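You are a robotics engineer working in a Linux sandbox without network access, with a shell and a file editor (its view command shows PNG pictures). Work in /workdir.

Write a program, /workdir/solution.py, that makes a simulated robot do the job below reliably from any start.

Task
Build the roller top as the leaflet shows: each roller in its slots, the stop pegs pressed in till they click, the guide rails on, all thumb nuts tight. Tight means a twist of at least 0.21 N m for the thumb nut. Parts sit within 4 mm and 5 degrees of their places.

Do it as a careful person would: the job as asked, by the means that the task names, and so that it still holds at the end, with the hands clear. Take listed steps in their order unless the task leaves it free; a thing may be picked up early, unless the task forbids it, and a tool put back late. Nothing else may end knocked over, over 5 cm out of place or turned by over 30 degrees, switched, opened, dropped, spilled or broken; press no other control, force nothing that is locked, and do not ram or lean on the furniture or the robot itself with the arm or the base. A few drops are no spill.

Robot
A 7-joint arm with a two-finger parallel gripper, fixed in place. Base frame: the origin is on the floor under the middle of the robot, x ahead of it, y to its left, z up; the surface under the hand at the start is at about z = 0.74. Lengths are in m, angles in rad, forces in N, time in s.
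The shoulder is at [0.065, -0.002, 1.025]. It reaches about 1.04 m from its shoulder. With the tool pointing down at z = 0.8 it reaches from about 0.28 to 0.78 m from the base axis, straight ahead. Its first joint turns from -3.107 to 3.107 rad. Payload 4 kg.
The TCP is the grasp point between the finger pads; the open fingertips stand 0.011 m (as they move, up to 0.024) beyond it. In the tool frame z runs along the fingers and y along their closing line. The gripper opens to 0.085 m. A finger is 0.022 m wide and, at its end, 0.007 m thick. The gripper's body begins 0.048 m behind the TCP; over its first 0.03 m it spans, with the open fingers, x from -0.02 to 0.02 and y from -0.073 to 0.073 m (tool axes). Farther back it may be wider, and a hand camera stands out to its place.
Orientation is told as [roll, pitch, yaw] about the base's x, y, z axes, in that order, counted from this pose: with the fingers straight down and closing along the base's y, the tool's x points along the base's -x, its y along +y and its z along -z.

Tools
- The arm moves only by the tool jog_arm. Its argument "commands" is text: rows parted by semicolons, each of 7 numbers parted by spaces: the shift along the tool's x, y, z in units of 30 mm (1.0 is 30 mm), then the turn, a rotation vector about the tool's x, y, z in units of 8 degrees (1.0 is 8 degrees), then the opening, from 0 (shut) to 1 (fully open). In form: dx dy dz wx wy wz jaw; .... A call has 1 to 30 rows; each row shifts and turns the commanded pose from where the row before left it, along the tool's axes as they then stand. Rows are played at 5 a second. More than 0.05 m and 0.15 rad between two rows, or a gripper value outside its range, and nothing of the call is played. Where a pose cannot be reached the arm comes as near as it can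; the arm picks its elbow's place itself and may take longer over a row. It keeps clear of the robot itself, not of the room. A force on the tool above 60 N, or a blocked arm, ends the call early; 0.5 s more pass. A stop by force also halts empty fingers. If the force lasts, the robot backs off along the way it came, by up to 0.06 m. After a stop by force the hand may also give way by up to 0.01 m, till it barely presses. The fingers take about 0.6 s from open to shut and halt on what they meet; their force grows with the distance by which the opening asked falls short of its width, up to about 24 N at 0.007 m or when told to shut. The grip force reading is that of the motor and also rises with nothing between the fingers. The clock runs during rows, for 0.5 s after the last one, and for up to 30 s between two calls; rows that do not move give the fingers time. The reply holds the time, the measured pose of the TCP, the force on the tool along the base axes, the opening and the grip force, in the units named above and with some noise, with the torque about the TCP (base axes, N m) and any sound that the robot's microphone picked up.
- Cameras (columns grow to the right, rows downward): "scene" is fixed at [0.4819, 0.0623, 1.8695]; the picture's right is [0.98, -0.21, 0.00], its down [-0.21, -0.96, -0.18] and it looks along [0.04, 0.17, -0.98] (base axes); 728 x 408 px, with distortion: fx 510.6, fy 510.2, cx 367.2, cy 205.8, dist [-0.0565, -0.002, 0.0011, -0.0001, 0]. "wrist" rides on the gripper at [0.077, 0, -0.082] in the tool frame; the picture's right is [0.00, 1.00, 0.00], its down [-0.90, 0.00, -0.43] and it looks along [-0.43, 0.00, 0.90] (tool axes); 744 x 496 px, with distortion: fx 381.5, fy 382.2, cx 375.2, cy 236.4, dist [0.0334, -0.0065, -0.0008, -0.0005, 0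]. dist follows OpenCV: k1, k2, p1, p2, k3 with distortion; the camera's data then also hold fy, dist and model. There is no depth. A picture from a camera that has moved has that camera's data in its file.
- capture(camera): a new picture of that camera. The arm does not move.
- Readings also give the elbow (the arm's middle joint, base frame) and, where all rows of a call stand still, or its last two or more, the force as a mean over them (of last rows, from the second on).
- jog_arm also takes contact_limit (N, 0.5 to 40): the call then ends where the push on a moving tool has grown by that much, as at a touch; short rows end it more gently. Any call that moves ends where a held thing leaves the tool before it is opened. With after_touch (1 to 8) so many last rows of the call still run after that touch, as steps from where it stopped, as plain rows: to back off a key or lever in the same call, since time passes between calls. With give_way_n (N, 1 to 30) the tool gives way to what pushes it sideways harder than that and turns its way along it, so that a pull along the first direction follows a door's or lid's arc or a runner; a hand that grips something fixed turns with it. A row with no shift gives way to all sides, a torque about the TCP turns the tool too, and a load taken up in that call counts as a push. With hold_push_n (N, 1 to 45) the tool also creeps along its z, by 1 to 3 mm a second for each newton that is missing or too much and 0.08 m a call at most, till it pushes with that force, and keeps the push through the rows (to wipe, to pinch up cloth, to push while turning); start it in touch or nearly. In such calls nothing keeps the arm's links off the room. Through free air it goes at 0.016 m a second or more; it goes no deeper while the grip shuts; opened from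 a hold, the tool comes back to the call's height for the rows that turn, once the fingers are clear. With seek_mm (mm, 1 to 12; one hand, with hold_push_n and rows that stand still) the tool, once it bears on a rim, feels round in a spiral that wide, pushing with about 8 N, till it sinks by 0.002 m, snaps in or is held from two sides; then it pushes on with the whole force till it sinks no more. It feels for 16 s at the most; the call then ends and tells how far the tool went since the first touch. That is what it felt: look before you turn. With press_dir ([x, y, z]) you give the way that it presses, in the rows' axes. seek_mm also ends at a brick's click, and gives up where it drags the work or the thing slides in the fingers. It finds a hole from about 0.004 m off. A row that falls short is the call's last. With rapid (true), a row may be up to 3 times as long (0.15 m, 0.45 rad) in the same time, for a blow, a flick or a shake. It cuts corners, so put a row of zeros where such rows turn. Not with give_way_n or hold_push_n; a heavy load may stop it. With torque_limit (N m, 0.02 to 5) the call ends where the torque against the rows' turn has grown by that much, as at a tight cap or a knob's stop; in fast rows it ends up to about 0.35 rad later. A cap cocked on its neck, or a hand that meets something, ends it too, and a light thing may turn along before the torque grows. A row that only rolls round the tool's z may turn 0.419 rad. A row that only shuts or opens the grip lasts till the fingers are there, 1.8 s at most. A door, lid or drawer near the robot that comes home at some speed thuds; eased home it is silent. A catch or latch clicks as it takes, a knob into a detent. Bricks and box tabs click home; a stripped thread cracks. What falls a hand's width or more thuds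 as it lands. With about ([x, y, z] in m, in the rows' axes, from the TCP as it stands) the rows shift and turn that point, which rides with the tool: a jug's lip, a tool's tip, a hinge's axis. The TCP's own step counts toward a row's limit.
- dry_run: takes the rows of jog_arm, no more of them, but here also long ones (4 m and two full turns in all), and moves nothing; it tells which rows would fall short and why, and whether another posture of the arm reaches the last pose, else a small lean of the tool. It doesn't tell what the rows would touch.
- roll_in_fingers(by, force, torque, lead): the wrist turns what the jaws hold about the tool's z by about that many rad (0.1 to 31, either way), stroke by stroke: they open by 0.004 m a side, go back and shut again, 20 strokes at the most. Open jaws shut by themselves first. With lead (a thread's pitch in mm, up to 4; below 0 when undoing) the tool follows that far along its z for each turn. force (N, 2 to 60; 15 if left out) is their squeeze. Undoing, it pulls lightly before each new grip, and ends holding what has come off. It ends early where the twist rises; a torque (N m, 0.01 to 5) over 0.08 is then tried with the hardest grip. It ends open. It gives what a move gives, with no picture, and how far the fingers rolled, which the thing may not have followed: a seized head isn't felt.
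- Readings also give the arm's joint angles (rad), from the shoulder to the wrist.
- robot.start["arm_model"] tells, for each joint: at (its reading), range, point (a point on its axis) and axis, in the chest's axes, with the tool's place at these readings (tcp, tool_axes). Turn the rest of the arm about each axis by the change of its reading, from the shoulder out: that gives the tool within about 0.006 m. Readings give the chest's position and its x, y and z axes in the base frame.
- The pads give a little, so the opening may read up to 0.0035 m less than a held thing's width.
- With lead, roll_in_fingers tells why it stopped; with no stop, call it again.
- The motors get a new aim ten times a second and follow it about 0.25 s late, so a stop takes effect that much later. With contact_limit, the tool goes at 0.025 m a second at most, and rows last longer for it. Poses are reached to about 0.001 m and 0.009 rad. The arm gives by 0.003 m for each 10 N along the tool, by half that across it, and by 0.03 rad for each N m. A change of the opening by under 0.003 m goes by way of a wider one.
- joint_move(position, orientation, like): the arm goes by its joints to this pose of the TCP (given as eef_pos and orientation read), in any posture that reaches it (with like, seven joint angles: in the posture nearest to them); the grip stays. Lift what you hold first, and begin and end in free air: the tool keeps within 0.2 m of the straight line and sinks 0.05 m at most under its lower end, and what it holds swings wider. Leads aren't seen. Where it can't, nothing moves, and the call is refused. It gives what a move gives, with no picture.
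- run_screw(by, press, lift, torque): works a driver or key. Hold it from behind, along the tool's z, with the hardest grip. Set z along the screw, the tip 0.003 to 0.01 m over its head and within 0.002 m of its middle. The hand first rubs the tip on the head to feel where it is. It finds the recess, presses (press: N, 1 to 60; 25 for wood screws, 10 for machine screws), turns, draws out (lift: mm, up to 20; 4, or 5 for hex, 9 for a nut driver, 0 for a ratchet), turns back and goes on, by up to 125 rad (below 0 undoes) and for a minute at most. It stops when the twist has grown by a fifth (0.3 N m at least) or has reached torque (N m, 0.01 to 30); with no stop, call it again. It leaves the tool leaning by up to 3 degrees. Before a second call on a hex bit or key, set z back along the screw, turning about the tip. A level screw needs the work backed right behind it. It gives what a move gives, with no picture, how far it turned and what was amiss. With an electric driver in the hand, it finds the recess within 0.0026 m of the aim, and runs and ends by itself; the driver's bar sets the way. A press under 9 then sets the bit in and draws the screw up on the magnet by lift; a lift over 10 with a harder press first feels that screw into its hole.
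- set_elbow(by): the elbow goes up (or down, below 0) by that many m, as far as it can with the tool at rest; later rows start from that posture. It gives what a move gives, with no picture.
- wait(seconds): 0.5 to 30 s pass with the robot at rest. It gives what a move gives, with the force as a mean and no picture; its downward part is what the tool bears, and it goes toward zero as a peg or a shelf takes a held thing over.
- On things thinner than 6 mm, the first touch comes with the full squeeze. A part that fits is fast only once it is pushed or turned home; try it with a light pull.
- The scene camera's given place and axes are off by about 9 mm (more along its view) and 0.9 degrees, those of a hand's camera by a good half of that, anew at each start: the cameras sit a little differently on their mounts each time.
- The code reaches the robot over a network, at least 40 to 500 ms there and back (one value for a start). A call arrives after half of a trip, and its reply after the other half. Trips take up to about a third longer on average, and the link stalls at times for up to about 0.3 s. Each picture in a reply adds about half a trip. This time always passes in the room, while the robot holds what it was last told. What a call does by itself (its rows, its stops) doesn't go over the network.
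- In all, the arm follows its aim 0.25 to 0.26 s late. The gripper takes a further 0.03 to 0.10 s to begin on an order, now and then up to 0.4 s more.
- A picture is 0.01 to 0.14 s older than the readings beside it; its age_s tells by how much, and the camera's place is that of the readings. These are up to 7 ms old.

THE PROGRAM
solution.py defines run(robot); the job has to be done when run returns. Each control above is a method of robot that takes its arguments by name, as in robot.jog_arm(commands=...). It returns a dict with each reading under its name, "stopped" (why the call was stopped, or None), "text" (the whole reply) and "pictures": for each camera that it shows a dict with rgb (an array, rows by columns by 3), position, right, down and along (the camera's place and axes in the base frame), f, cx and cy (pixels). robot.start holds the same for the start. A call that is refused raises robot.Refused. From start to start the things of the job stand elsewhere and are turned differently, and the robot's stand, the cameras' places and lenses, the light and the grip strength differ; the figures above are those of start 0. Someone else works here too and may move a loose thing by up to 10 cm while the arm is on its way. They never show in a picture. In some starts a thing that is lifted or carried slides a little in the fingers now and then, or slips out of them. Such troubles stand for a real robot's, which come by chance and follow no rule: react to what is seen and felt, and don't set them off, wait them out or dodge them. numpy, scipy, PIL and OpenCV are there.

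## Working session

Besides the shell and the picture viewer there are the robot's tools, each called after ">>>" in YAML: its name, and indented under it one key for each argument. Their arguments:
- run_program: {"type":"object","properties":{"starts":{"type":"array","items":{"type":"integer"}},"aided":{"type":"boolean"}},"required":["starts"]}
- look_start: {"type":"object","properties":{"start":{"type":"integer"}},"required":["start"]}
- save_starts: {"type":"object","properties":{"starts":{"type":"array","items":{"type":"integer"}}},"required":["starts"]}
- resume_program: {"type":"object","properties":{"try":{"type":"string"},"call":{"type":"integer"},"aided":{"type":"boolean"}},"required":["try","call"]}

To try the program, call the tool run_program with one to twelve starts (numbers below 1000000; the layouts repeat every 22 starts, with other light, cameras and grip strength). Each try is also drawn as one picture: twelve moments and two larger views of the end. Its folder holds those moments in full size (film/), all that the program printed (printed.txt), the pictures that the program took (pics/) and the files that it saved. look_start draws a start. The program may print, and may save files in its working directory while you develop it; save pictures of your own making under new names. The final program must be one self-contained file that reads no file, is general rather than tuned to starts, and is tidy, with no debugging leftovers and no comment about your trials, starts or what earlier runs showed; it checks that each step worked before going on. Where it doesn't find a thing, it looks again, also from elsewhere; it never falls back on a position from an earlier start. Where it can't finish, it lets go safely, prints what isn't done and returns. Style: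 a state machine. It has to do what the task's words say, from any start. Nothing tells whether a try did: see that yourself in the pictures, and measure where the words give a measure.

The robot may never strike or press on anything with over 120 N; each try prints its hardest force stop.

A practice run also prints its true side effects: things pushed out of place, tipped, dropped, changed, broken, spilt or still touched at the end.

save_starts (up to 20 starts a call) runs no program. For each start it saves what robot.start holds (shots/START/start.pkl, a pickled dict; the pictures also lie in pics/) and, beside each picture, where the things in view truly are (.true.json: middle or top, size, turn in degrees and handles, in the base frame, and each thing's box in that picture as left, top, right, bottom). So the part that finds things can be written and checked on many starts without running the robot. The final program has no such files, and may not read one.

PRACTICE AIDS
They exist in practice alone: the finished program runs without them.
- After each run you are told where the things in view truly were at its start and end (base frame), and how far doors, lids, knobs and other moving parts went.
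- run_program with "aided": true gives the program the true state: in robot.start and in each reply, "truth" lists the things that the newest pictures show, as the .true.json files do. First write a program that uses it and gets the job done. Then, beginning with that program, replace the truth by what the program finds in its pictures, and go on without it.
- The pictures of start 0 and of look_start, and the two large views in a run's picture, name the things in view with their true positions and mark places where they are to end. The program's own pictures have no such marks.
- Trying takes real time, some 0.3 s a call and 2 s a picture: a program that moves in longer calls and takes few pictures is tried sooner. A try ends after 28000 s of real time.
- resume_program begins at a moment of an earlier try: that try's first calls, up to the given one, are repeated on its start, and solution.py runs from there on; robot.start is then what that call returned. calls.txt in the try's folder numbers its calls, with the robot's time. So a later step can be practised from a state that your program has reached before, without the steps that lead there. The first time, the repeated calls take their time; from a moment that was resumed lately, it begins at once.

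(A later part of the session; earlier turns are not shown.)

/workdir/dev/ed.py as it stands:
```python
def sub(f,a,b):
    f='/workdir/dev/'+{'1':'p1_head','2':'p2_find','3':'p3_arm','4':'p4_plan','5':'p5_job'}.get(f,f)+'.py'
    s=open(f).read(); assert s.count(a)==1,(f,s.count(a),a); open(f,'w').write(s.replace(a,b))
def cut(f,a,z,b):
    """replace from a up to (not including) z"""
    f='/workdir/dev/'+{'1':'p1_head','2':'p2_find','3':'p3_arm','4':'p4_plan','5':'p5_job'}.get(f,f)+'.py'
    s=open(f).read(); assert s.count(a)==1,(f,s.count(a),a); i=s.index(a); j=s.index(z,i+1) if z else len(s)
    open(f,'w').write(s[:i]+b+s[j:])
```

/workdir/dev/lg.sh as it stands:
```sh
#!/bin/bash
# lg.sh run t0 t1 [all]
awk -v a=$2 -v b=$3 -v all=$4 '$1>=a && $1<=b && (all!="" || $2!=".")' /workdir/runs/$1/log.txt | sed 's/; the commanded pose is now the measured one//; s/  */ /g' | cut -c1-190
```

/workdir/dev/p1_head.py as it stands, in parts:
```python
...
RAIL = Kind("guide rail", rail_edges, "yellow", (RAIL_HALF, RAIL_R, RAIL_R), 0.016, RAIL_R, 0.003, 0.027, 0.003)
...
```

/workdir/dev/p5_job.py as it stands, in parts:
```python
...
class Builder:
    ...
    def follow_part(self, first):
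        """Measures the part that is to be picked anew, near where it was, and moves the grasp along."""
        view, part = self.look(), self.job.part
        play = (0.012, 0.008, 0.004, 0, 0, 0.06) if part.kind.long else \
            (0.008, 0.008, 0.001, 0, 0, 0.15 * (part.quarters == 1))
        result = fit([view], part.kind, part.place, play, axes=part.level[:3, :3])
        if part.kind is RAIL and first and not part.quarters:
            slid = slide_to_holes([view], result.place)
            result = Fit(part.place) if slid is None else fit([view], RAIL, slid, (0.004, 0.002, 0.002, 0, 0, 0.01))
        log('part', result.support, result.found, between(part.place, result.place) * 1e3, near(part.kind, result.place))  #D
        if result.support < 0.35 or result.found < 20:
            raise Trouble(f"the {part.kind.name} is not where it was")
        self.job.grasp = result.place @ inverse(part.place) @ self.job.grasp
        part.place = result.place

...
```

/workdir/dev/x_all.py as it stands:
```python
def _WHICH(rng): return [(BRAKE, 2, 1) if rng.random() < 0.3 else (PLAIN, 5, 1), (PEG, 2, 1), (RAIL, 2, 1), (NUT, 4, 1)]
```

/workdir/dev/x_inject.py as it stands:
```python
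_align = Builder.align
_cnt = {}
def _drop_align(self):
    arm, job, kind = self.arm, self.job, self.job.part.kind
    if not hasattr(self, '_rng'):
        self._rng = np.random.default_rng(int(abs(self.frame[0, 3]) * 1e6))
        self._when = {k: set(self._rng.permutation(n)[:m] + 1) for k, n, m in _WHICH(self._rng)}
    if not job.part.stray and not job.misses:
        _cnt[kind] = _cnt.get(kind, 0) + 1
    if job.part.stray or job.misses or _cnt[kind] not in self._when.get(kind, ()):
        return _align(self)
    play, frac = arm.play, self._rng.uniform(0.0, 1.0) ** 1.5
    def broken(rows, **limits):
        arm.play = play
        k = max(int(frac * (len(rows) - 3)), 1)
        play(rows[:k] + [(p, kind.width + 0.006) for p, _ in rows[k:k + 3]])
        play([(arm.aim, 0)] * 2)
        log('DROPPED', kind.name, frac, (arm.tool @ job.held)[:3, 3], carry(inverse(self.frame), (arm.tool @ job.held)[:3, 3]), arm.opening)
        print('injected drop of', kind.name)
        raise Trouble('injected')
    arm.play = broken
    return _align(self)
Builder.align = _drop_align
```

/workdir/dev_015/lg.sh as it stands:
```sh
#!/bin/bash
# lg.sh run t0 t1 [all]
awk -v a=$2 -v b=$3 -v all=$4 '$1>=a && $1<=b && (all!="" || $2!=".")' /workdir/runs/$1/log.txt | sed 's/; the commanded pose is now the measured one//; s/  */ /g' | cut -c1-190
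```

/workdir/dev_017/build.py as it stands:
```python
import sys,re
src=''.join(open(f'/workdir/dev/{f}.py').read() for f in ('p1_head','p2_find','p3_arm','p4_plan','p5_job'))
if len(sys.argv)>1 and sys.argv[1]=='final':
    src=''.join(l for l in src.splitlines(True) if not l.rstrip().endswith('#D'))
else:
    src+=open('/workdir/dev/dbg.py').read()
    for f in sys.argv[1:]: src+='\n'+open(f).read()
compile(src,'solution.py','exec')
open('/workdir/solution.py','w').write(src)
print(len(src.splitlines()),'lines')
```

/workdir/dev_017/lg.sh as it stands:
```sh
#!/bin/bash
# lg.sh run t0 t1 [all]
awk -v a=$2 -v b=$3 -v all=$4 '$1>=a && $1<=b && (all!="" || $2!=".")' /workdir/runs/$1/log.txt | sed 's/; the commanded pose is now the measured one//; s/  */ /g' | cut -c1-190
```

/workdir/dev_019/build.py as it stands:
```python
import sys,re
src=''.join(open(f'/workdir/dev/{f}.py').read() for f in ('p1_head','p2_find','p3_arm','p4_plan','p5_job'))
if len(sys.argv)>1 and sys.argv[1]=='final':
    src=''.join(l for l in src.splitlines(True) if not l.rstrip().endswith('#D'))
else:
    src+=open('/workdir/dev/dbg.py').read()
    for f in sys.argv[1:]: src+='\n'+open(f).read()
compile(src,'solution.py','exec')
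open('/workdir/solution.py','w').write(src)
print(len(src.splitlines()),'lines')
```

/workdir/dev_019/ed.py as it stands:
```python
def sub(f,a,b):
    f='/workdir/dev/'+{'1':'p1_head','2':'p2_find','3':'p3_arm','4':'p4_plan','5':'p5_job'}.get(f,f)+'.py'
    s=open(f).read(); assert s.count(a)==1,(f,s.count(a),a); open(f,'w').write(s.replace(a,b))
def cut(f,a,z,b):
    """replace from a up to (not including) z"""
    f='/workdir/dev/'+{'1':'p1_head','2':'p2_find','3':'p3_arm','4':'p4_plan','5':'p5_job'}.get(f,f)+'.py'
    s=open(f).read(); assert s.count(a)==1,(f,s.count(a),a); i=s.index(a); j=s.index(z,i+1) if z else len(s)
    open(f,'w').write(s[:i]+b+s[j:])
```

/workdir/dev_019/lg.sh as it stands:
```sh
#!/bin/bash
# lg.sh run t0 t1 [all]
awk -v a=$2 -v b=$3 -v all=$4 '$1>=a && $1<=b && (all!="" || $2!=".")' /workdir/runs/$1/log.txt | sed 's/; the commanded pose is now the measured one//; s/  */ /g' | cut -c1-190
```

>>> run_program:
  starts: [180,181,182,183,184,185]
  aided: true

```text
start 180: the program ran to its end; ended at 1001 s after 416 calls; force stops 0; side effects: none; picture: runs/020_start180/film.png
truly, at the start (base frame, m): roller frame middle [0.531, 0.355, 0.77], turned -54.0 degrees; plain roller middle [0.265, 0.681, 0.76], turned -56.0 degrees; plain roller middle [0.332, 0.582, 0.76], turned -56.0 degrees; plain roller middle [0.706, 0.172, 0.76], turned -65.0 degrees; brake roller middle [0.366, 0.532, 0.76], turned -56.0 degrees; plain roller middle [0.757, 0.064, 0.76], turned -65.0 degrees; plain roller middle [0.299, 0.632, 0.76], turned -56.0 degrees; brake roller middle [0.732, 0.118, 0.76], turned -65.0 degrees; guide rail middle [0.344, 0.216, 0.748], turned -49.0 degrees; guide rail middle [0.361, 0.265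, 0.748], turned -45.0 degrees; thumb nut middle [0.133, 0.557, 0.748], turned -82.0 degrees; thumb nut middle [0.188, 0.727, 0.748], turned -100.0 degrees; thumb nut middle [0.276, 0.411, 0.748], turned 164.0 degrees; thumb nut middle [0.097, 0.483, 0.748], turned -77.0 degrees; stop peg middle [0.493, 0.01, 0.765], turned 174.0 degrees; stop peg middle [0.83, -0.029, 0.765], turned -121.0 degrees
truly, at the end (base frame, m): roller frame middle [0.53, 0.354, 0.77], turned -54.0 degrees; plain roller middle [0.441, 0.475, 0.764], turned -54.0 degrees; plain roller middle [0.493, 0.405, 0.764], turned -54.0 degrees; plain roller middle [0.544, 0.333, 0.764], turned -54.0 degrees; brake roller middle [0.596, 0.262, 0.764], turned -54.0 degrees; plain roller middle [0.572, 0.298, 0.764], turned -54.0 degrees; plain roller middle [0.467, 0.441, 0.764], turned -54.0 degrees; brake roller middle [0.52, 0.369, 0.764], turned -54.0 degrees; guide rail middle [0.471, 0.312, 0.782], turned -54.0 degrees; guide rail middle [0.588, 0.397, 0.782], turned -54.0 degrees; thumb nut middle [0.664, 0.294, 0.798], turned -164.0 degrees; thumb nut middle [0.513, 0.5, 0.798], turned -123.0 degrees; thumb nut middle [0.396, 0.415, 0.798], turned 111.0 degrees; thumb nut middle [0.547, 0.208, 0.798], turned 170.0 degrees; stop peg middle [0.601, 0.211, 0.777], turned -164.0 degrees; stop peg middle [0.646, 0.244, 0.777], turned -100.0 degrees
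The roller top is built.

start 181: the program ran to its end; ended at 1297 s after 461 calls; force stops 0; side effects: none; picture: runs/020_start181/film.png
truly, at the start (base frame, m): roller frame middle [0.565, 0.25, 0.77], turned -49.0 degrees; plain roller middle [0.223, 0.508, 0.76], turned -31.0 degrees; plain roller middle [0.326, 0.446, 0.76], turned -31.0 degrees; plain roller middle [0.79, 0.087, 0.76], turned -66.0 degrees; brake roller middle [0.378, 0.415, 0.76], turned -31.0 degrees; plain roller middle [0.838, -0.023, 0.76], turned -66.0 degrees; plain roller middle [0.275, 0.477, 0.76], turned -31.0 degrees; brake roller middle [0.814, 0.032, 0.76], turned -66.0 degrees; guide rail middle [0.402, 0.076, 0.748], turned -45.0 degrees; guide rail middle [0.402, 0.118, 0.748], turned -45.0 degrees; thumb nut middle [0.341, 0.276, 0.748], turned -3.0 degrees; thumb nut middle [0.056, 0.471, 0.748], turned 100.0 degrees; thumb nut middle [0.365, 0.054, 0.748], turned -137.0 degrees; thumb nut middle [0.415, 0.204, 0.748], turned -78.0 degrees; stop peg middle [0.779, -0.16, 0.765], turned -168.0 degrees; stop peg middle [0.658, -0.197, 0.765], turned 118.0 degrees
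truly, at the end (base frame, m): roller frame middle [0.565, 0.25, 0.77], turned -49.0 degrees; plain roller middle [0.466, 0.363, 0.764], turned -49.0 degrees; plain roller middle [0.582, 0.231, 0.764], turned -49.0 degrees; plain roller middle [0.495, 0.331, 0.764], turned -49.0 degrees; brake roller middle [0.64, 0.165, 0.764], turned -49.0 degrees; plain roller middle [0.612, 0.197, 0.764], turned -49.0 degrees; plain roller middle [0.524, 0.296, 0.764], turned -49.0 degrees; brake roller middle [0.553, 0.264, 0.764], turned -49.0 degrees; guide rail middle [0.62, 0.297, 0.782], turned -49.0 degrees; guide rail middle [0.511, 0.202, 0.782], turned -49.0 degrees; thumb nut middle [0.594, 0.106, 0.798], turned -75.0 degrees; thumb nut middle [0.703, 0.201, 0.798], turned -15.0 degrees; thumb nut middle [0.426, 0.299, 0.798], turned 65.0 degrees; thumb nut middle [0.535, 0.394, 0.798], turned -59.0 degrees; stop peg middle [0.69, 0.149, 0.777], turned -141.0 degrees; stop peg middle [0.647, 0.112, 0.777], turned 144.0 degrees
ALIGN: the arm was stopped: stopped in row 14: the held thing left the tool; the commanded pose is now the measured one
PICK: the fingers met something on their way to the guide rail
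ALIGN: the arm was stopped: stopped in row 14: the held thing left the tool; the commanded pose is now the measured one
The roller top is built.

start 182: the program ran to its end; ended at 1003 s after 404 calls; force stops 0; side effects: none; picture: runs/020_start182/film.png
truly, at the start (base frame, m): roller frame middle [0.58, 0.315, 0.77], turned -38.0 degrees; plain roller middle [0.267, 0.584, 0.76], turned -32.0 degrees; plain roller middle [0.369, 0.52, 0.76], turned -32.0 degrees; plain roller middle [0.736, 0.118, 0.76], turned -34.0 degrees; brake roller middle [0.42, 0.488, 0.76], turned -32.0 degrees; plain roller middle [0.836, 0.051, 0.76], turned -34.0 degrees; plain roller middle [0.318, 0.552, 0.76], turned -32.0 degrees; brake roller middle [0.786, 0.085, 0.76], turned -34.0 degrees; guide rail middle [0.482, 0.037, 0.748], turned -45.0 degrees; guide rail middle [0.465, 0.202, 0.748], turned -42.0 degrees; thumb nut middle [0.202, 0.469, 0.748], turned -21.0 degrees; thumb nut middle [0.209, 0.683, 0.748], turned -138.0 degrees; thumb nut middle [0.092, 0.497, 0.748], turned 155.0 degrees; thumb nut middle [0.352, 0.236, 0.748], turned -137.0 degrees; stop peg middle [0.667, 0.012, 0.765], turned 98.0 degrees; stop peg middle [0.515, 0.078, 0.765], turned 178.0 degrees
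truly, at the end (base frame, m): roller frame middle [0.58, 0.315, 0.77], turned -38.0 degrees; plain roller middle [0.462, 0.408, 0.764], turned -38.0 degrees; plain roller middle [0.53, 0.352, 0.764], turned -38.0 degrees; plain roller middle [0.496, 0.381, 0.764], turned -38.0 degrees; brake roller middle [0.67, 0.244, 0.764], turned -38.0 degrees; plain roller middle [0.636, 0.273, 0.764], turned -38.0 degrees; plain roller middle [0.601, 0.299, 0.764], turned -38.0 degrees; brake roller middle [0.566, 0.326, 0.764], turned -38.0 degrees; guide rail middle [0.536, 0.257, 0.782], turned -38.0 degrees; guide rail middle [0.626, 0.372, 0.782], turned -38.0 degrees; thumb nut middle [0.434, 0.337, 0.798], turned -100.0 degrees; thumb nut middle [0.636, 0.179, 0.798], turned 112.0 degrees; thumb nut middle [0.524, 0.451, 0.798], turned 78.0 degrees; thumb nut middle [0.725, 0.293, 0.798], turned -168.0 degrees; stop peg middle [0.721, 0.24, 0.777], turned 119.0 degrees; stop peg middle [0.687, 0.196, 0.777], turned -175.0 degrees
The roller top is built.

start 183: the program ran to its end; ended at 1104 s after 421 calls; force stops 0; side effects: none; picture: runs/020_start183/film.png
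truly, at the start (base frame, m): roller frame middle [0.481, 0.283, 0.77], turned -47.0 degrees; plain roller middle [0.194, 0.627, 0.76], turned -60.0 degrees; plain roller middle [0.254, 0.523, 0.76], turned -60.0 degrees; plain roller middle [0.67, 0.152, 0.76], turned -46.0 degrees; brake roller middle [0.284, 0.471, 0.76], turned -60.0 degrees; plain roller middle [0.754, 0.066, 0.76], turned -46.0 degrees; plain roller middle [0.224, 0.575, 0.76], turned -60.0 degrees; brake roller middle [0.712, 0.109, 0.76], turned -46.0 degrees; guide rail middle [0.332, 0.166, 0.748], turned 132.0 degrees; guide rail middle [0.37, 0.19, 0.748], turned -45.0 degrees; thumb nut middle [0.074, 0.486, 0.748], turned -78.0 degrees; thumb nut middle [0.193, 0.373, 0.748], turned 87.0 degrees; thumb nut middle [0.112, 0.431, 0.748], turned 47.0 degrees; thumb nut middle [0.197, 0.225, 0.748], turned -26.0 degrees; stop peg middle [0.698, -0.101, 0.765], turned -20.0 degrees; stop peg middle [0.62, 0.043, 0.765], turned 45.0 degrees
truly, at the end (base frame, m): roller frame middle [0.48, 0.283, 0.77], turned -47.0 degrees; plain roller middle [0.378, 0.393, 0.764], turned -47.0 degrees; plain roller middle [0.497, 0.264, 0.764], turned -47.0 degrees; plain roller middle [0.527, 0.231, 0.764], turned -47.0 degrees; brake roller middle [0.558, 0.2, 0.764], turned -47.0 degrees; plain roller middle [0.407, 0.36, 0.764], turned -47.0 degrees; plain roller middle [0.438, 0.328, 0.764], turned -47.0 degrees; brake roller middle [0.467, 0.295, 0.764], turned -47.0 degrees; guide rail middle [0.427, 0.233, 0.782], turned 133.0 degrees; guide rail middle [0.533, 0.333, 0.782], turned -47.0 degrees; thumb nut middle [0.621, 0.239, 0.798], turned 178.0 degrees; thumb nut middle [0.515,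 0.14, 0.798], turned -16.0 degrees; thumb nut middle [0.446, 0.426, 0.798], turned -13.0 degrees; thumb nut middle [0.34, 0.327, 0.798], turned -55.0 degrees; stop peg middle [0.609, 0.187, 0.777], turned 8.0 degrees; stop peg middle [0.568, 0.149, 0.777], turned 58.0 degrees
The roller top is built.

start 184: the program ran to its end; ended at 1165 s after 438 calls; force stops 0; side effects: none; picture: runs/020_start184/film.png
truly, at the start (base frame, m): roller frame middle [0.543, 0.362, 0.77], turned -36.0 degrees; plain roller middle [0.233, 0.69, 0.76], turned -45.0 degrees; plain roller middle [0.318, 0.606, 0.76], turned -45.0 degrees; plain roller middle [0.771, 0.197, 0.76], turned -13.0 degrees; brake roller middle [0.361, 0.563, 0.76], turned -45.0 degrees; plain roller middle [0.888, 0.17, 0.76], turned -13.0 degrees; plain roller middle [0.276, 0.648, 0.76], turned -45.0 degrees; brake roller middle [0.83, 0.184, 0.76], turned -13.0 degrees; guide rail middle [0.411, 0.202, 0.748], turned -44.0 degrees; guide rail middle [0.449, 0.266, 0.748], turned -46.0 degrees; thumb nut middle [0.095, 0.53, 0.748], turned 159.0 degrees; thumb nut middle [0.024, 0.574, 0.748], turned -47.0 degrees; thumb nut middle [0.134, 0.615, 0.748], turned -126.0 degrees; thumb nut middle [0.143, 0.492, 0.748], turned 49.0 degrees; stop peg middle [0.723, -0.015, 0.765], turned -135.0 degrees; stop peg middle [0.764, 0.056, 0.765], turned -150.0 degrees
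truly, at the end (base frame, m): roller frame middle [0.543, 0.362, 0.77], turned -36.0 degrees; plain roller middle [0.42, 0.45, 0.764], turned -36.0 degrees; plain roller middle [0.491, 0.397, 0.764], turned -36.0 degrees; plain roller middle [0.457, 0.424, 0.764], turned -36.0 degrees; brake roller middle [0.634, 0.294, 0.764], turned -36.0 degrees; plain roller middle [0.6, 0.321, 0.764], turned -36.0 degrees; plain roller middle [0.564, 0.346, 0.764], turned -36.0 degrees; brake roller middle [0.527, 0.372, 0.764], turned -36.0 degrees; guide rail middle [0.587, 0.42, 0.782], turned -36.0 degrees; guide rail middle [0.5, 0.303, 0.782], turned -36.0 degrees; thumb nut middle [0.396, 0.379, 0.798], turned 79.0 degrees; thumb nut middle [0.603, 0.227, 0.798], turned -156.0 degrees; thumb nut middle [0.482, 0.496, 0.798], turned 149.0 degrees; thumb nut middle [0.689, 0.344, 0.798], turned -63.0 degrees; stop peg middle [0.653, 0.245, 0.777], turned -110.0 degrees; stop peg middle [0.687, 0.291, 0.777], turned -126.0 degrees
PLACE: the guide rail did not go into the left wall
The roller top is built.

start 185: the program ran to its end; ended at 993 s after 410 calls; force stops 0; side effects: none; picture: runs/020_start185/film.png
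truly, at the start (base frame, m): roller frame middle [0.549, 0.379, 0.77], turned -43.0 degrees; plain roller middle [0.263, 0.717, 0.76], turned -50.0 degrees; plain roller middle [0.34, 0.626, 0.76], turned -50.0 degrees; plain roller middle [0.743, 0.225, 0.76], turned -42.0 degrees; brake roller middle [0.379, 0.58, 0.76], turned -50.0 degrees; plain roller middle [0.832, 0.145, 0.76], turned -42.0 degrees; plain roller middle [0.302, 0.671, 0.76], turned -50.0 degrees; brake roller middle [0.787, 0.185, 0.76], turned -42.0 degrees; guide rail middle [0.448, 0.15, 0.748], turned 139.0 degrees; guide rail middle [0.41, 0.303, 0.748], turned -52.0 degrees; thumb nut middle [0.04, 0.597, 0.748], turned 117.0 degrees; thumb nut middle [0.257, 0.446, 0.748], turned -123.0 degrees; thumb nut middle [0.217, 0.374, 0.748], turned 114.0 degrees; thumb nut middle [0.165, 0.503, 0.748], turned 20.0 degrees; stop peg middle [0.553, 0.146, 0.765], turned -118.0 degrees; stop peg middle [0.691, 0.08, 0.765], turned -153.0 degrees
truly, at the end (base frame, m): roller frame middle [0.549, 0.379, 0.77], turned -43.0 degrees; plain roller middle [0.47, 0.45, 0.764], turned -43.0 degrees; plain roller middle [0.567, 0.361, 0.764], turned -42.0 degrees; plain roller middle [0.6, 0.331, 0.764], turned -43.0 degrees; brake roller middle [0.633, 0.301, 0.764], turned -43.0 degrees; plain roller middle [0.438, 0.481, 0.764], turned -43.0 degrees; plain roller middle [0.504, 0.421, 0.764], turned -43.0 degrees; brake roller middle [0.535, 0.391, 0.764], turned -43.0 degrees; guide rail middle [0.501, 0.326, 0.782], turned 137.0 degrees; guide rail middle [0.599, 0.432, 0.782], turned -43.0 degrees; thumb nut middle [0.503, 0.519, 0.798], turned 48.0 degrees; thumb nut middle [0.405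, 0.412, 0.798], turned 177.0 degrees; thumb nut middle [0.692, 0.346, 0.798], turned 45.0 degrees; thumb nut middle [0.594, 0.239, 0.798], turned -63.0 degrees; stop peg middle [0.646, 0.251, 0.777], turned -115.0 degrees; stop peg middle [0.684, 0.293, 0.777], turned -135.0 degrees
The roller top is built.
```

```bash
cd /workdir && grep -n -E "TROUBLE|== (SEARCH|SET_DOWN|RECOVER|SURVEY)|stray " runs/020_start181/log.txt | cut -c1-200; grep -n TROUBLE runs/020_start184/log.txt
```

```text
19:  26.7 == SURVEY None
359: 394.2 TROUBLE the arm was stopped: stopped in row 14: the held thing left the tool; the commanded pose is now the measured one
360: 394.2 == RECOVER (stop peg the right hole)
363: 397.2 == SEARCH None
373: 410.8 stray [0.6521 -0.0297 0.7641] 0 1.00 (true-est [-0.1 -0.3 0.9] 132.00 0)
383: 430.4 stray [0.6523 -0.0299 0.7642] 0 1.00 (true-est [-0.3 -0.1 0.8] 132.00 0)
434: 493.8 TROUBLE the fingers met something on their way to the guide rail
435: 493.8 == RECOVER (guide rail the left wall)
438: 496.6 == SEARCH None
447: 508.9 stray [0.4029 0.1178 0.7479] 0 1 (true-est [-0.9 0.2 0.1] -45.00 0)
734:1095.5 TROUBLE the arm was stopped: stopped in row 14: the held thing left the tool; the commanded pose is now the measured one
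735:1095.5 == RECOVER (thumb nut the rear right stud)
738:1098.6 == SEARCH None
748:1110.9 stray [0.3767 0.2066 0.7479] 0 1.00 (true-est [0.3 -0.6 0.1] 103.00 0)
760:1132.0 stray [0.377 0.2066 0.7481] 0 1.00 (true-est [-0 -0.6 -0.1] 103.00 0)
371: 437.4 TROUBLE the guide rail did not go into the left wall
```

View /workdir/runs/020_start181/film.png

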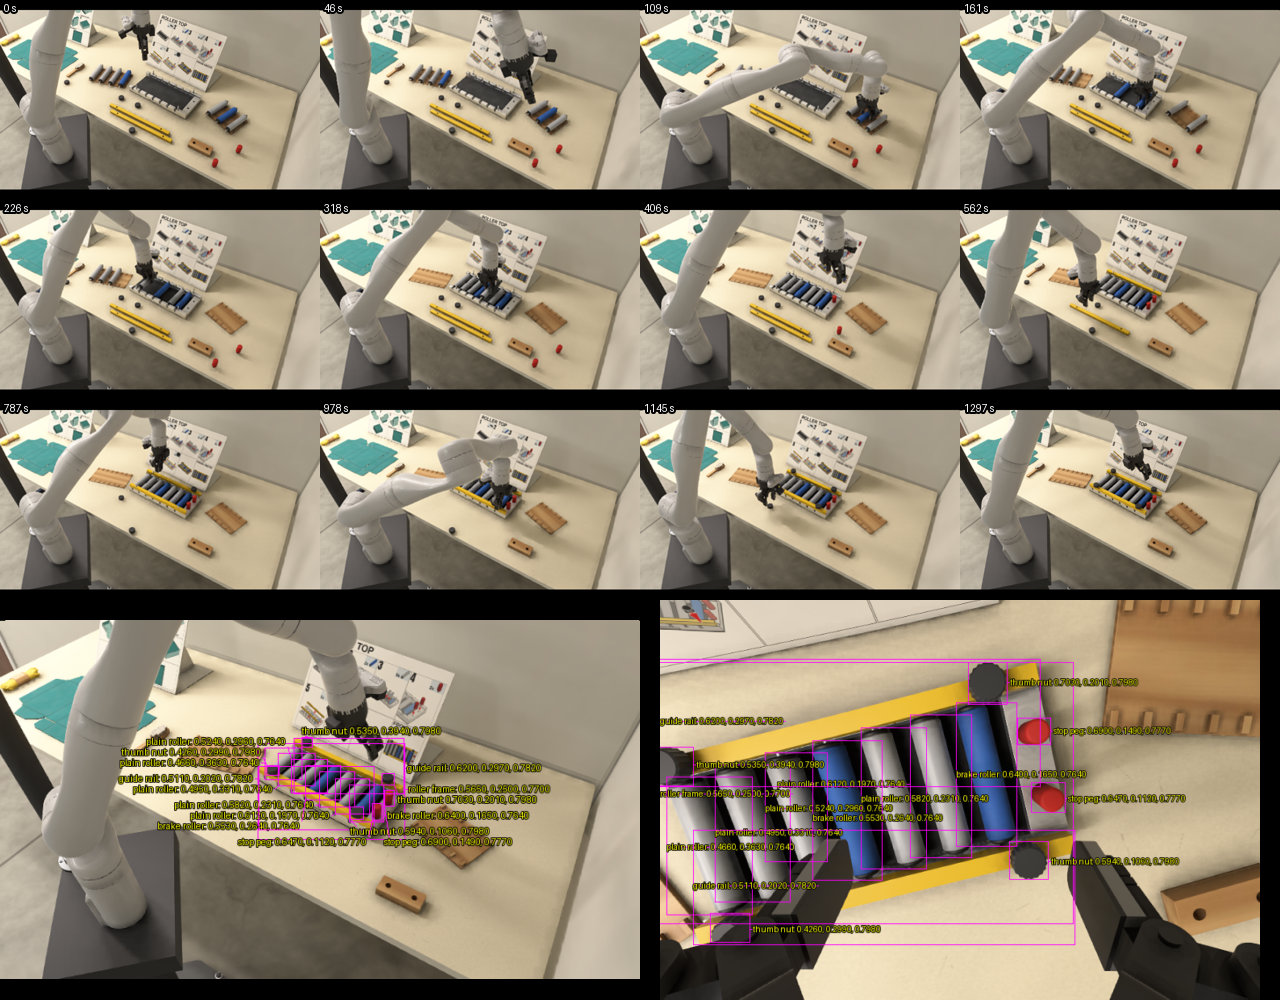

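```bash
cd /workdir && dev/lg.sh 020_start181 470 540 all; echo; dev/lg.sh 020_start184 385 470 all
```

```text
 470.5 . [0.6469 0.1126 0.8003] e [-0.9 0.5 1.10 -0.8 -4.00 -0] F [0.5 -0.2 -0.6] T [0.01 0.03 0] o 0.0336 0.1 
 471.9 . [0.6463 0.1122 0.8349] e [-1.40 0.2 0.7 -0.8 -4.00 -0] F [-0.1 -0.1 -1.10] T [-0.03 0 0] o 0.0336 0 
 471.9 == INSPECT None
 474.8 . [0.6113 0.1751 0.9167] e [-0.7 -0.8 0.4 -2.50 -3.50 3.90] F [-0.3 0.2 0.1] T [-0.03 -0.01 -0.01] o 0.0848 0.1 
 474.8 picture 53
 478.4 . [0.4931 0.3124 0.9177] e [-1.00 0.4 1.40 -0.9 1.80 3.10] F [-0.6 -0.1 0.2] T [-0.01 0 -0.01] o 0.0848 0 
 478.4 picture 54
 478.4 frame (0.9135 0.9135 0.9135) 1659 [-0.0968 -0.0291 0 0 0 1.44]
 478.4 seat the left hole 1.00 70 [0.1301 -0.0191 -0.7611 3.19 2.77 0]
 478.4 seat the right hole 1.00 60 [0.1485 0.2565 0.2413 -0.6065 -0.5265 0]
 478.4 == CHOOSE None
 478.4 job guide rail the left wall 3.08 [0.2035 0.3905 0.7727 -0.995 -0 -0] 0.022 [0.4042 0.6485 0.8067 -1.26 -0 0] [-0.056 0 0.0247]
 478.4 == PICK (guide rail the left wall)
 486.6 . [0.4423 0.079 0.8524] e [-0.1 0.1 -0.3 1.40 -1.40 -1.00] F [0.3 -0.2 0.2] T [0.01 -0.02 0.03] o 0.0227 0.1 
 486.6 picture 55
 486.6 part 0.8588 146 [-1.01 -0.5162 -0.4009 0 -0 -0.7557] (true-est [-0.1 -0.2 0.4] -45.00 0)
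 489.2 . [0.4414 0.0787 0.8039] e [-0 0.3 -0.4 1.40 -1.40 -0.3] F [-0.1 -0.3 -0] T [-0.04 -0.02 0.01] o 0.022 0.1 
 489.2 picture 56
 489.2 part 0.8793 102 [0.2185 -0.5514 -1.04 0 0 0.1764] (true-est [-0.3 0.3 1.40] -45.00 0)
 491.3 . [0.4414 0.0778 0.8027] e [-0.2 -0 -0.6 1.40 -1.40 -0.5] F [0.1 0.5 -0.3] T [0 0.03 0.03] o 0.022 0.1 
 493.8 . {'contact_limit': 6} [0.4421 0.0778 0.7739] e [0.5 -0 2.60 1.10 -1.10 -0.3] F [-0.1 0 0.9] T [0.03 0.02 0.02] o 0.0221 0.1 stopped in row 7: the force on the tool changed by as much
 493.8 TROUBLE the fingers met something on their way to the guide rail
 493.8 == RECOVER (guide rail the left wall)
 495.1 . [0.4421 0.0778 0.7739] e [0 0 0 -0 0 -1.00] F [0.2 -0.1 0.2] T [0.01 -0.03 -0.01] o 0.0302 0 
 496.6 . [0.4421 0.0775 0.8093] e [0 -0.3 0.4 -0 -1.40 0] F [-0.2 0.3 0.7] T [0.02 0.02 0] o 0.0302 0.1 
 496.6 == SEARCH None
 499.6 . [0.4396 0.0931 0.9535] e [1.00 -0.7 0.5 -1.80 1.30 -0.9] F [-0.2 0 0.6] T [0 0 -0.04] o 0.0854 0 
 499.6 picture 57
 504.2 . [0.4509 0.1348 0.9534] e [0.3 0.5 0.4 -5.40 0.3 -2.00] F [-0.2 0.1 0] T [-0.04 -0.02 0] o 0.0854 0.1 
 504.2 picture 58
 508.9 . [0.4163 0.1591 0.9533] e [0.1 0.3 0.3 -1.70 -2.30 -3.80] F [0 -0.2 0.1] T [0.01 -0.03 0] o 0.0854 0 
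 508.9 picture 59
 508.9 frame (0.8867 0.8855 0.8861) 1503 [0.3375 -0.0394 -0 0 0 -1.27]
 508.9 stray? guide rail 0.9731 254.50 [0.4029 0.1178 0.7479] 0 1
 508.9 stray [0.4029 0.1178 0.7479] 0 1 (true-est [-0.9 0.2 0.1] -45.00 0)
 508.9 == CHOOSE None
 508.9 job guide rail the left wall 3.27 [0.0978 0.3837 0.7727 -0.8845 -0 0] 0.022 [0.4037 0.6488 0.8067 -1.26 -0 0] [-0.056 0 0.0247]
 508.9 == PICK (guide rail the left wall)
 527.4 . [0.4416 0.0374 0.8525] e [-0.3 -0.1 -0.2 0 -2.80 3.10] F [-0.1 -0.2 -0] T [-0.01 0.01 0.03] o 0.022 0 
 527.4 picture 60
 527.4 part 0.8412 143 [-1.44 -1.61 -0.3211 -0 0 -6.59] (true-est [0.1 0.5 0.4] -45.00 0)
 530.0 . [0.44 0.0356 0.8038] e [-0.2 -0 -0.5 -1.40 1.40 0.7] F [0.1 0.1 -0.1] T [0 0.02 -0.04] o 0.022 0 
 530.0 picture 61
 530.0 part 0.8793 102 [0.2894 -0.3369 -1.25 -0 -0 -0.5397] (true-est [-0.2 0.8 1.60] -45.00 0)
 532.0 . [0.44 0.0358 0.8031] e [-0.5 0.6 0 -2.80 0 1.20] F [0 -1.00 0.4] T [0 0.01 -0.01] o 0.022 0.1 
 534.3 . {'contact_limit': 6} [0.4401 0.0354 0.771] e [-0.4 0.2 -0.1 -2.10 0 0.9] F [-0.5 -0.2 -0.3] T [-0.02 0.02 0.01] o 0.022 0.1 
 535.6 . [0.44 0.0354 0.7712] e [-0.5 0.2 0.1 -2.10 0 0.9] F [-0.1 0.1 -0.1] T [-0.09 0 0.01] o 0.016 22.80 
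 538.1 . {'contact_limit': 8} [0.4404 0.0359 0.8058] e [-0.1 0.7 -0.3 -2.10 0 0.9] F [0.5 -0.1 -0.1] T [0 0.01 0.01] o 0.016 23.10 
 538.1 == ALIGN (guide rail the left wall)

 386.9 . {'contact_limit': 30} [0.6536 0.2462 0.8011] e [0.5 -0.5 13.90 -3.50 2.80 -0] F [-6.60 -5.80 17.80] T [-0.12 0.26 0.02] o 0.0197 30.60 snap 
 386.9 pressed snap -0.08682
 388.1 . [0.6536 0.2463 0.8012] e [0 0.1 0.1 -2.60 1.00 -2.00] F [0.4 -1.60 -1.10] T [-0.04 -0.03 0.04] o 0.0197 30.80 
 389.4 . [0.6538 0.2477 0.8027] e [0.2 1.50 1.60 -2.00 0.8 -1.50] F [0 -0.4 -0.3] T [0 -0.04 0.02] o 0.0343 0 
 390.9 . [0.6556 0.2465 0.8386] e [2.20 0.3 2.50 -1.20 -1.10 -1.50] F [-0.5 -0.4 -0.4] T [0 0.07 0.02] o 0.0343 0.2 
 390.9 == INSPECT None
 393.8 . [0.6046 0.3008 0.9167] e [-0 -0.1 0.4 -4.50 2.90 -1.70] F [0.1 0.2 0.1] T [-0.01 0.01 -0.04] o 0.085 0.2 
 393.8 picture 41
 397.3 . [0.46 0.4079 0.9155] e [0.5 0.5 -0.8 -4.50 2.90 -1.70] F [0 0.2 -0.2] T [0.02 -0.01 -0.02] o 0.085 0.1 
 397.3 picture 42
 397.3 frame (0.8812 0.8812 0.8817) 1572 [-0.2667 0.1565 0 0 0 0.1719]
 397.3 seat the left hole 1.00 60 [-0.1225 0.1059 0.3552 1.31 1.79 -0]
 397.3 seat the right hole 1.00 60 [0.1591 0.4778 -0.0279 0.9811 1.34 -0]
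 397.3 == CHOOSE None
 397.3 job guide rail the left wall 0.9884 [0.3977 0.4243 0.7697 -1.16 -0 0] 0.034 [0.5968 0.6896 0.8027 -1.23 -0 0] [-0.056 -0 0.0207]
 397.3 == PICK (guide rail the left wall)
 405.2 . [0.4492 0.1644 0.8493] e [-2.00 0.1 -0.4 -0 -0 -2.90] F [-0 -0.3 -0.1] T [0.02 -0.01 0.01] o 0.0341 0 
 405.2 picture 43
 405.2 part 0.987 152 [0.6737 -1.21 -1.09 0 -0 -6.29] (true-est [-0.3 0.3 0.1] -44.00 0)
 407.9 . [0.451 0.1651 0.8013] e [-0.6 2.30 0.7 -0 -0 3.40] F [0 0.4 -0.6] T [0.01 0.03 0] o 0.0341 0.1 
 407.9 picture 44
 407.9 part 0.9231 96 [-0.3344 -0.5136 -1.67 -0 -0 0.5722] (true-est [0 0.8 1.70] -44.00 0)
 409.7 . [0.4515 0.1628 0.7989] e [0.2 0.4 -0.1 -0 -0 2.80] F [-0.4 -0.5 1.10] T [-0.01 0.01 -0.01] o 0.0341 0 
 412.1 . {'contact_limit': 6} [0.4524 0.1616 0.7663] e [1.10 -0.8 -0.7 -1.40 1.40 -5.90] F [-0.3 -0.2 0] T [0 0.03 -0.02] o 0.0341 0 
 413.5 . [0.4523 0.1616 0.7664] e [1.00 -0.8 -0.6 -0 2.80 -5.90] F [-0.1 0.1 -0] T [0.08 0.06 0.02] o 0.0159 31.10 
 416.0 . {'contact_limit': 8} [0.4517 0.1611 0.8014] e [0.4 -1.30 -0.6 -1.40 1.40 -5.90] F [-0.7 0 -0.8] T [-0.04 -0.06 -0.03] o 0.0159 31.60 
 416.0 == ALIGN (guide rail the left wall)
 419.8 . [0.6121 0.3543 0.8474] e [2.10 -3.30 1.40 2.80 0.4 -2.50] F [0.2 0.5 -1.00] T [-0.03 -0.06 -0.03] o 0.0159 31.10 
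 419.8 picture 45
 419.8 held True 0.8966 52 [-0.0057 0.6277 -0.2007 0.4584 6.30 -1.53] (true-est [0.4 0.1 1.30] -36.00 0)
 419.8 held False 0.8621 50 [-0.035 0.6756 -0.8324 0.4857 2.08 -1.93] (true-est [0.5 0.1 0.7] -36.00 0)
 419.8 frame (0.6911 0.6911 0.6911) 255 [0.264 -0.4382 -0 0 0 0.0343]
 419.8 == PLACE (guide rail the left wall)
 422.9 . [0.632 0.3865 0.8455] e [-0.2 -0.2 0 -1.60 2.10 -1.00] F [-0.4 0 -1.70] T [0.01 -0.03 0] o 0.0159 30.70 
 423.9 . {'contact_limit': 8} [0.6323 0.3876 0.8412] e [0.1 0.9 -0.3 -1.20 1.50 -0.7] F [0 0 -0.2] T [-0.04 -0.01 -0.01] o 0.0159 30.70 
 425.1 . [0.6325 0.3864 0.8338] e [0.3 -0.3 1.30 -0.8 1.50 -1.00] F [0.1 -0.3 -0.5] T [0.01 -0.07 0.04] o 0.0159 32.10 
 427.6 . {'contact_limit': 3.5} [0.6321 0.3874 0.8146] e [-0.2 0.8 20.80 -3.40 0.7 -0.7] F [0.1 -0.5 -0.6] T [-0.06 -0.1 -0.01] o 0.0159 30.50 stopped in row 8: the force on the tool changed
 427.6 gap True 13.14
 429.1 . {'contact_limit': 6} [0.6321 0.3874 0.8144] e [0 0 20.90 -0.6 -0.8 0] F [-0.8 0.3 0.7] T [-0.11 -0.13 -0.02] o 0.0159 30.40 stopped in row 3: the force on the tool changed by as muc
 429.1 pushed 12.94
 433.9 . {'hold_push_n': 5, 'press_dir': [0.004, -0.004, 1.0], 'seek_mm': 3} [0.6308 0.3859 0.8144] e [-1.30 -1.50 0 7.70 -8.10 -0] F [-0.7 -0.5 3.80] T [-0.02 -0.04 0.02] o 0.0159 30.70 sto
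 433.9 sought 12.94 stopped in row 2: it sank and bears again, or is held from two sides (-0.0013 -0.0017 0)
 437.4 . {'hold_push_n': 6, 'press_dir': [0.002, 0.007, 1.0]} [0.6312 0.3863 0.8143] e [0.4 0.4 -0.1 4.60 -2.20 -3.00] F [-1.40 -1.70 4.80] T [-0.03 0.07 0.06] o 0.0159 31.10 
 437.4 swung 12.83
 437.4 TROUBLE the guide rail did not go into the left wall
 437.4 == RECOVER (guide rail the left wall)
 439.6 . {'contact_limit': 8} [0.6299 0.3858 0.8412] e [-1.30 -0.5 -4.30 -4.40 5.80 0] F [-0.2 -0.5 0.3] T [-0.03 -0.03 0.01] o 0.0159 31.20 
 439.6 == ALIGN (guide rail the left wall)
 441.9 . [0.6111 0.3563 0.8429] e [0.4 -1.20 -2.60 -4.90 4.40 5.10] F [0 -0 -0.8] T [-0.03 -0.05 0.01] o 0.0159 30.80 
 441.9 picture 46
 441.9 held True 0.8793 51 [-0.1425 -0.1325 -0.1357 -0.0701 2.53 2.89] (true-est [-0.2 0.3 1.40] -36.00 0)
 441.9 held False 0.8621 50 [-0.1764 -0.1456 -0.5098 -0.0512 -0.254 2.98] (true-est [-0.1 0.3 1.00] -36.00 0)
 441.9 frame (0.6612 0.6612 0.664) 244 [0.1823 -0.0284 -0 0 0 0.3202]
 441.9 == PLACE (guide rail the left wall)
 444.7 . [0.6322 0.3863 0.8448] e [-0.3 -0.3 -0.4 -5.30 4.00 1.90] F [-0.2 0.1 -1.00] T [-0.01 -0.04 -0.01] o 0.0159 30.90 
 445.8 . {'contact_limit': 8} [0.633 0.3872 0.8415] e [0.5 0.6 0.3 -3.90 3.00 1.40] F [-0.2 0.3 -0.2] T [-0.01 -0.05 0.02] o 0.0159 31.40 
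 447.1 . [0.6327 0.3867 0.8327] e [0.2 0.1 0.5 2.80 3.10 1.80] F [0.2 0.8 -0.3] T [-0.01 -0.05 0.02] o 0.0159 31.30 
 449.5 . {'contact_limit': 3.5} [0.6315 0.3868 0.8146] e [-1.10 0.2 21.30 2.10 2.40 1.40] F [-0.6 0 -0.6] T [-0.02 -0.08 0.01] o 0.0159 30.60 stopped in row 8: the force on the tool changed 
 449.5 gap True 13.42
 451.2 . {'contact_limit': 6} [0.6322 0.3875 0.8145] e [0.7 0.7 21.30 -2.40 -3.20 -1.00] F [-0.5 0 0.1] T [-0.06 -0.08 -0.01] o 0.0159 31.40 stopped in row 5: the force on the tool changed b
 451.2 pushed 13.32
 456.3 . {'hold_push_n': 5, 'press_dir': [0.009, -0.0, 1.0], 'seek_mm': 3} [0.6331 0.3861 0.8008] e [0.9 -1.40 -13.70 8.20 -2.30 -3.10] F [0 -0.1 2.40] T [-0.13 -0.13 -0.03] o 0.0159 31.10 s
 456.3 sought -0.3823 stopped in row 2: it sank and bears again, or is held from two sides (0.0013 -0.0013 -0.0135)
 457.6 . [0.6331 0.3861 0.8012] e [0 0 0.4 -1.20 -1.60 -0] F [0 0.4 0.7] T [0 -0.01 0.02] o 0.0301 0.1 
 459.1 . [0.6322 0.3853 0.8355] e [-1.10 -0.3 -0.3 -1.20 -1.60 -0] F [-0.9 0.1 -1.00] T [-0.02 -0.01 0.03] o 0.0301 0 
 459.1 == CHOOSE None
 459.1 job guide rail the right wall 1.17 [0.4884 0.4831 0.7694 -1.29 0 0] 0.034 [0.5082 0.5553 0.8027 -1.14 -0 0] [-0.056 -0 0.0207]
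 459.1 == PICK (guide rail the right wall)
 462.7 . [0.4865 0.2281 0.8501] e [-0.1 1.40 0.7 2.10 -2.20 5.80] F [0.3 -0.1 -0] T [0.01 -0.01 0.01] o 0.0339 0.1 
 462.7 picture 47
 462.7 part 0.9805 151 [0.9533 -1.10 -0.5747 0 -0 -4.53] (true-est [0.2 0 -0.1] -46.00 0)
 465.5 . [0.4867 0.2258 0.7995] e [-0.7 0.4 -1.30 2.90 4.20 1.30] F [0.1 0.1 -0.6] T [0.05 -0.01 0.01] o 0.0339 0 
 465.5 picture 48
 465.5 part 0.9314 95 [0.0006 -0.2773 -1.81 -0 -0 -0.4386] (true-est [0.2 0.3 1.70] -46.00 0)
 467.5 . [0.4866 0.2258 0.7989] e [-0.8 0.7 -0.1 2.90 4.20 1.80] F [-0.3 0.2 -0.5] T [-0.04 -0.03 0] o 0.0339 0.2 
 469.7 . {'contact_limit': 6} [0.4876 0.2242 0.7673] e [0.2 -0.9 0.3 2.20 3.10 1.30] F [0 -0.6 -0.5] T [0.04 -0.03 -0.02] o 0.0339 0 
```

```bash
cd /workdir && python3 - <<'E'
import sys; sys.path.insert(0,'dev')
from ed import *
sub('5','play = (0.012, 0.008, 0.004, 0, 0, 0.06) if part.kind.long','play = (0.012, 0.008, 0.004 * (part.kind is not RAIL), 0, 0, 0.06) if part.kind.long')
sub('5','(0.004, 0.002, 0.002, 0, 0, 0.01))','(0.004, 0.002, 0, 0, 0, 0.01))')
E
python3 dev/build.py dev/x_inject.py dev/x_all.py
```

```text
1898 lines
```

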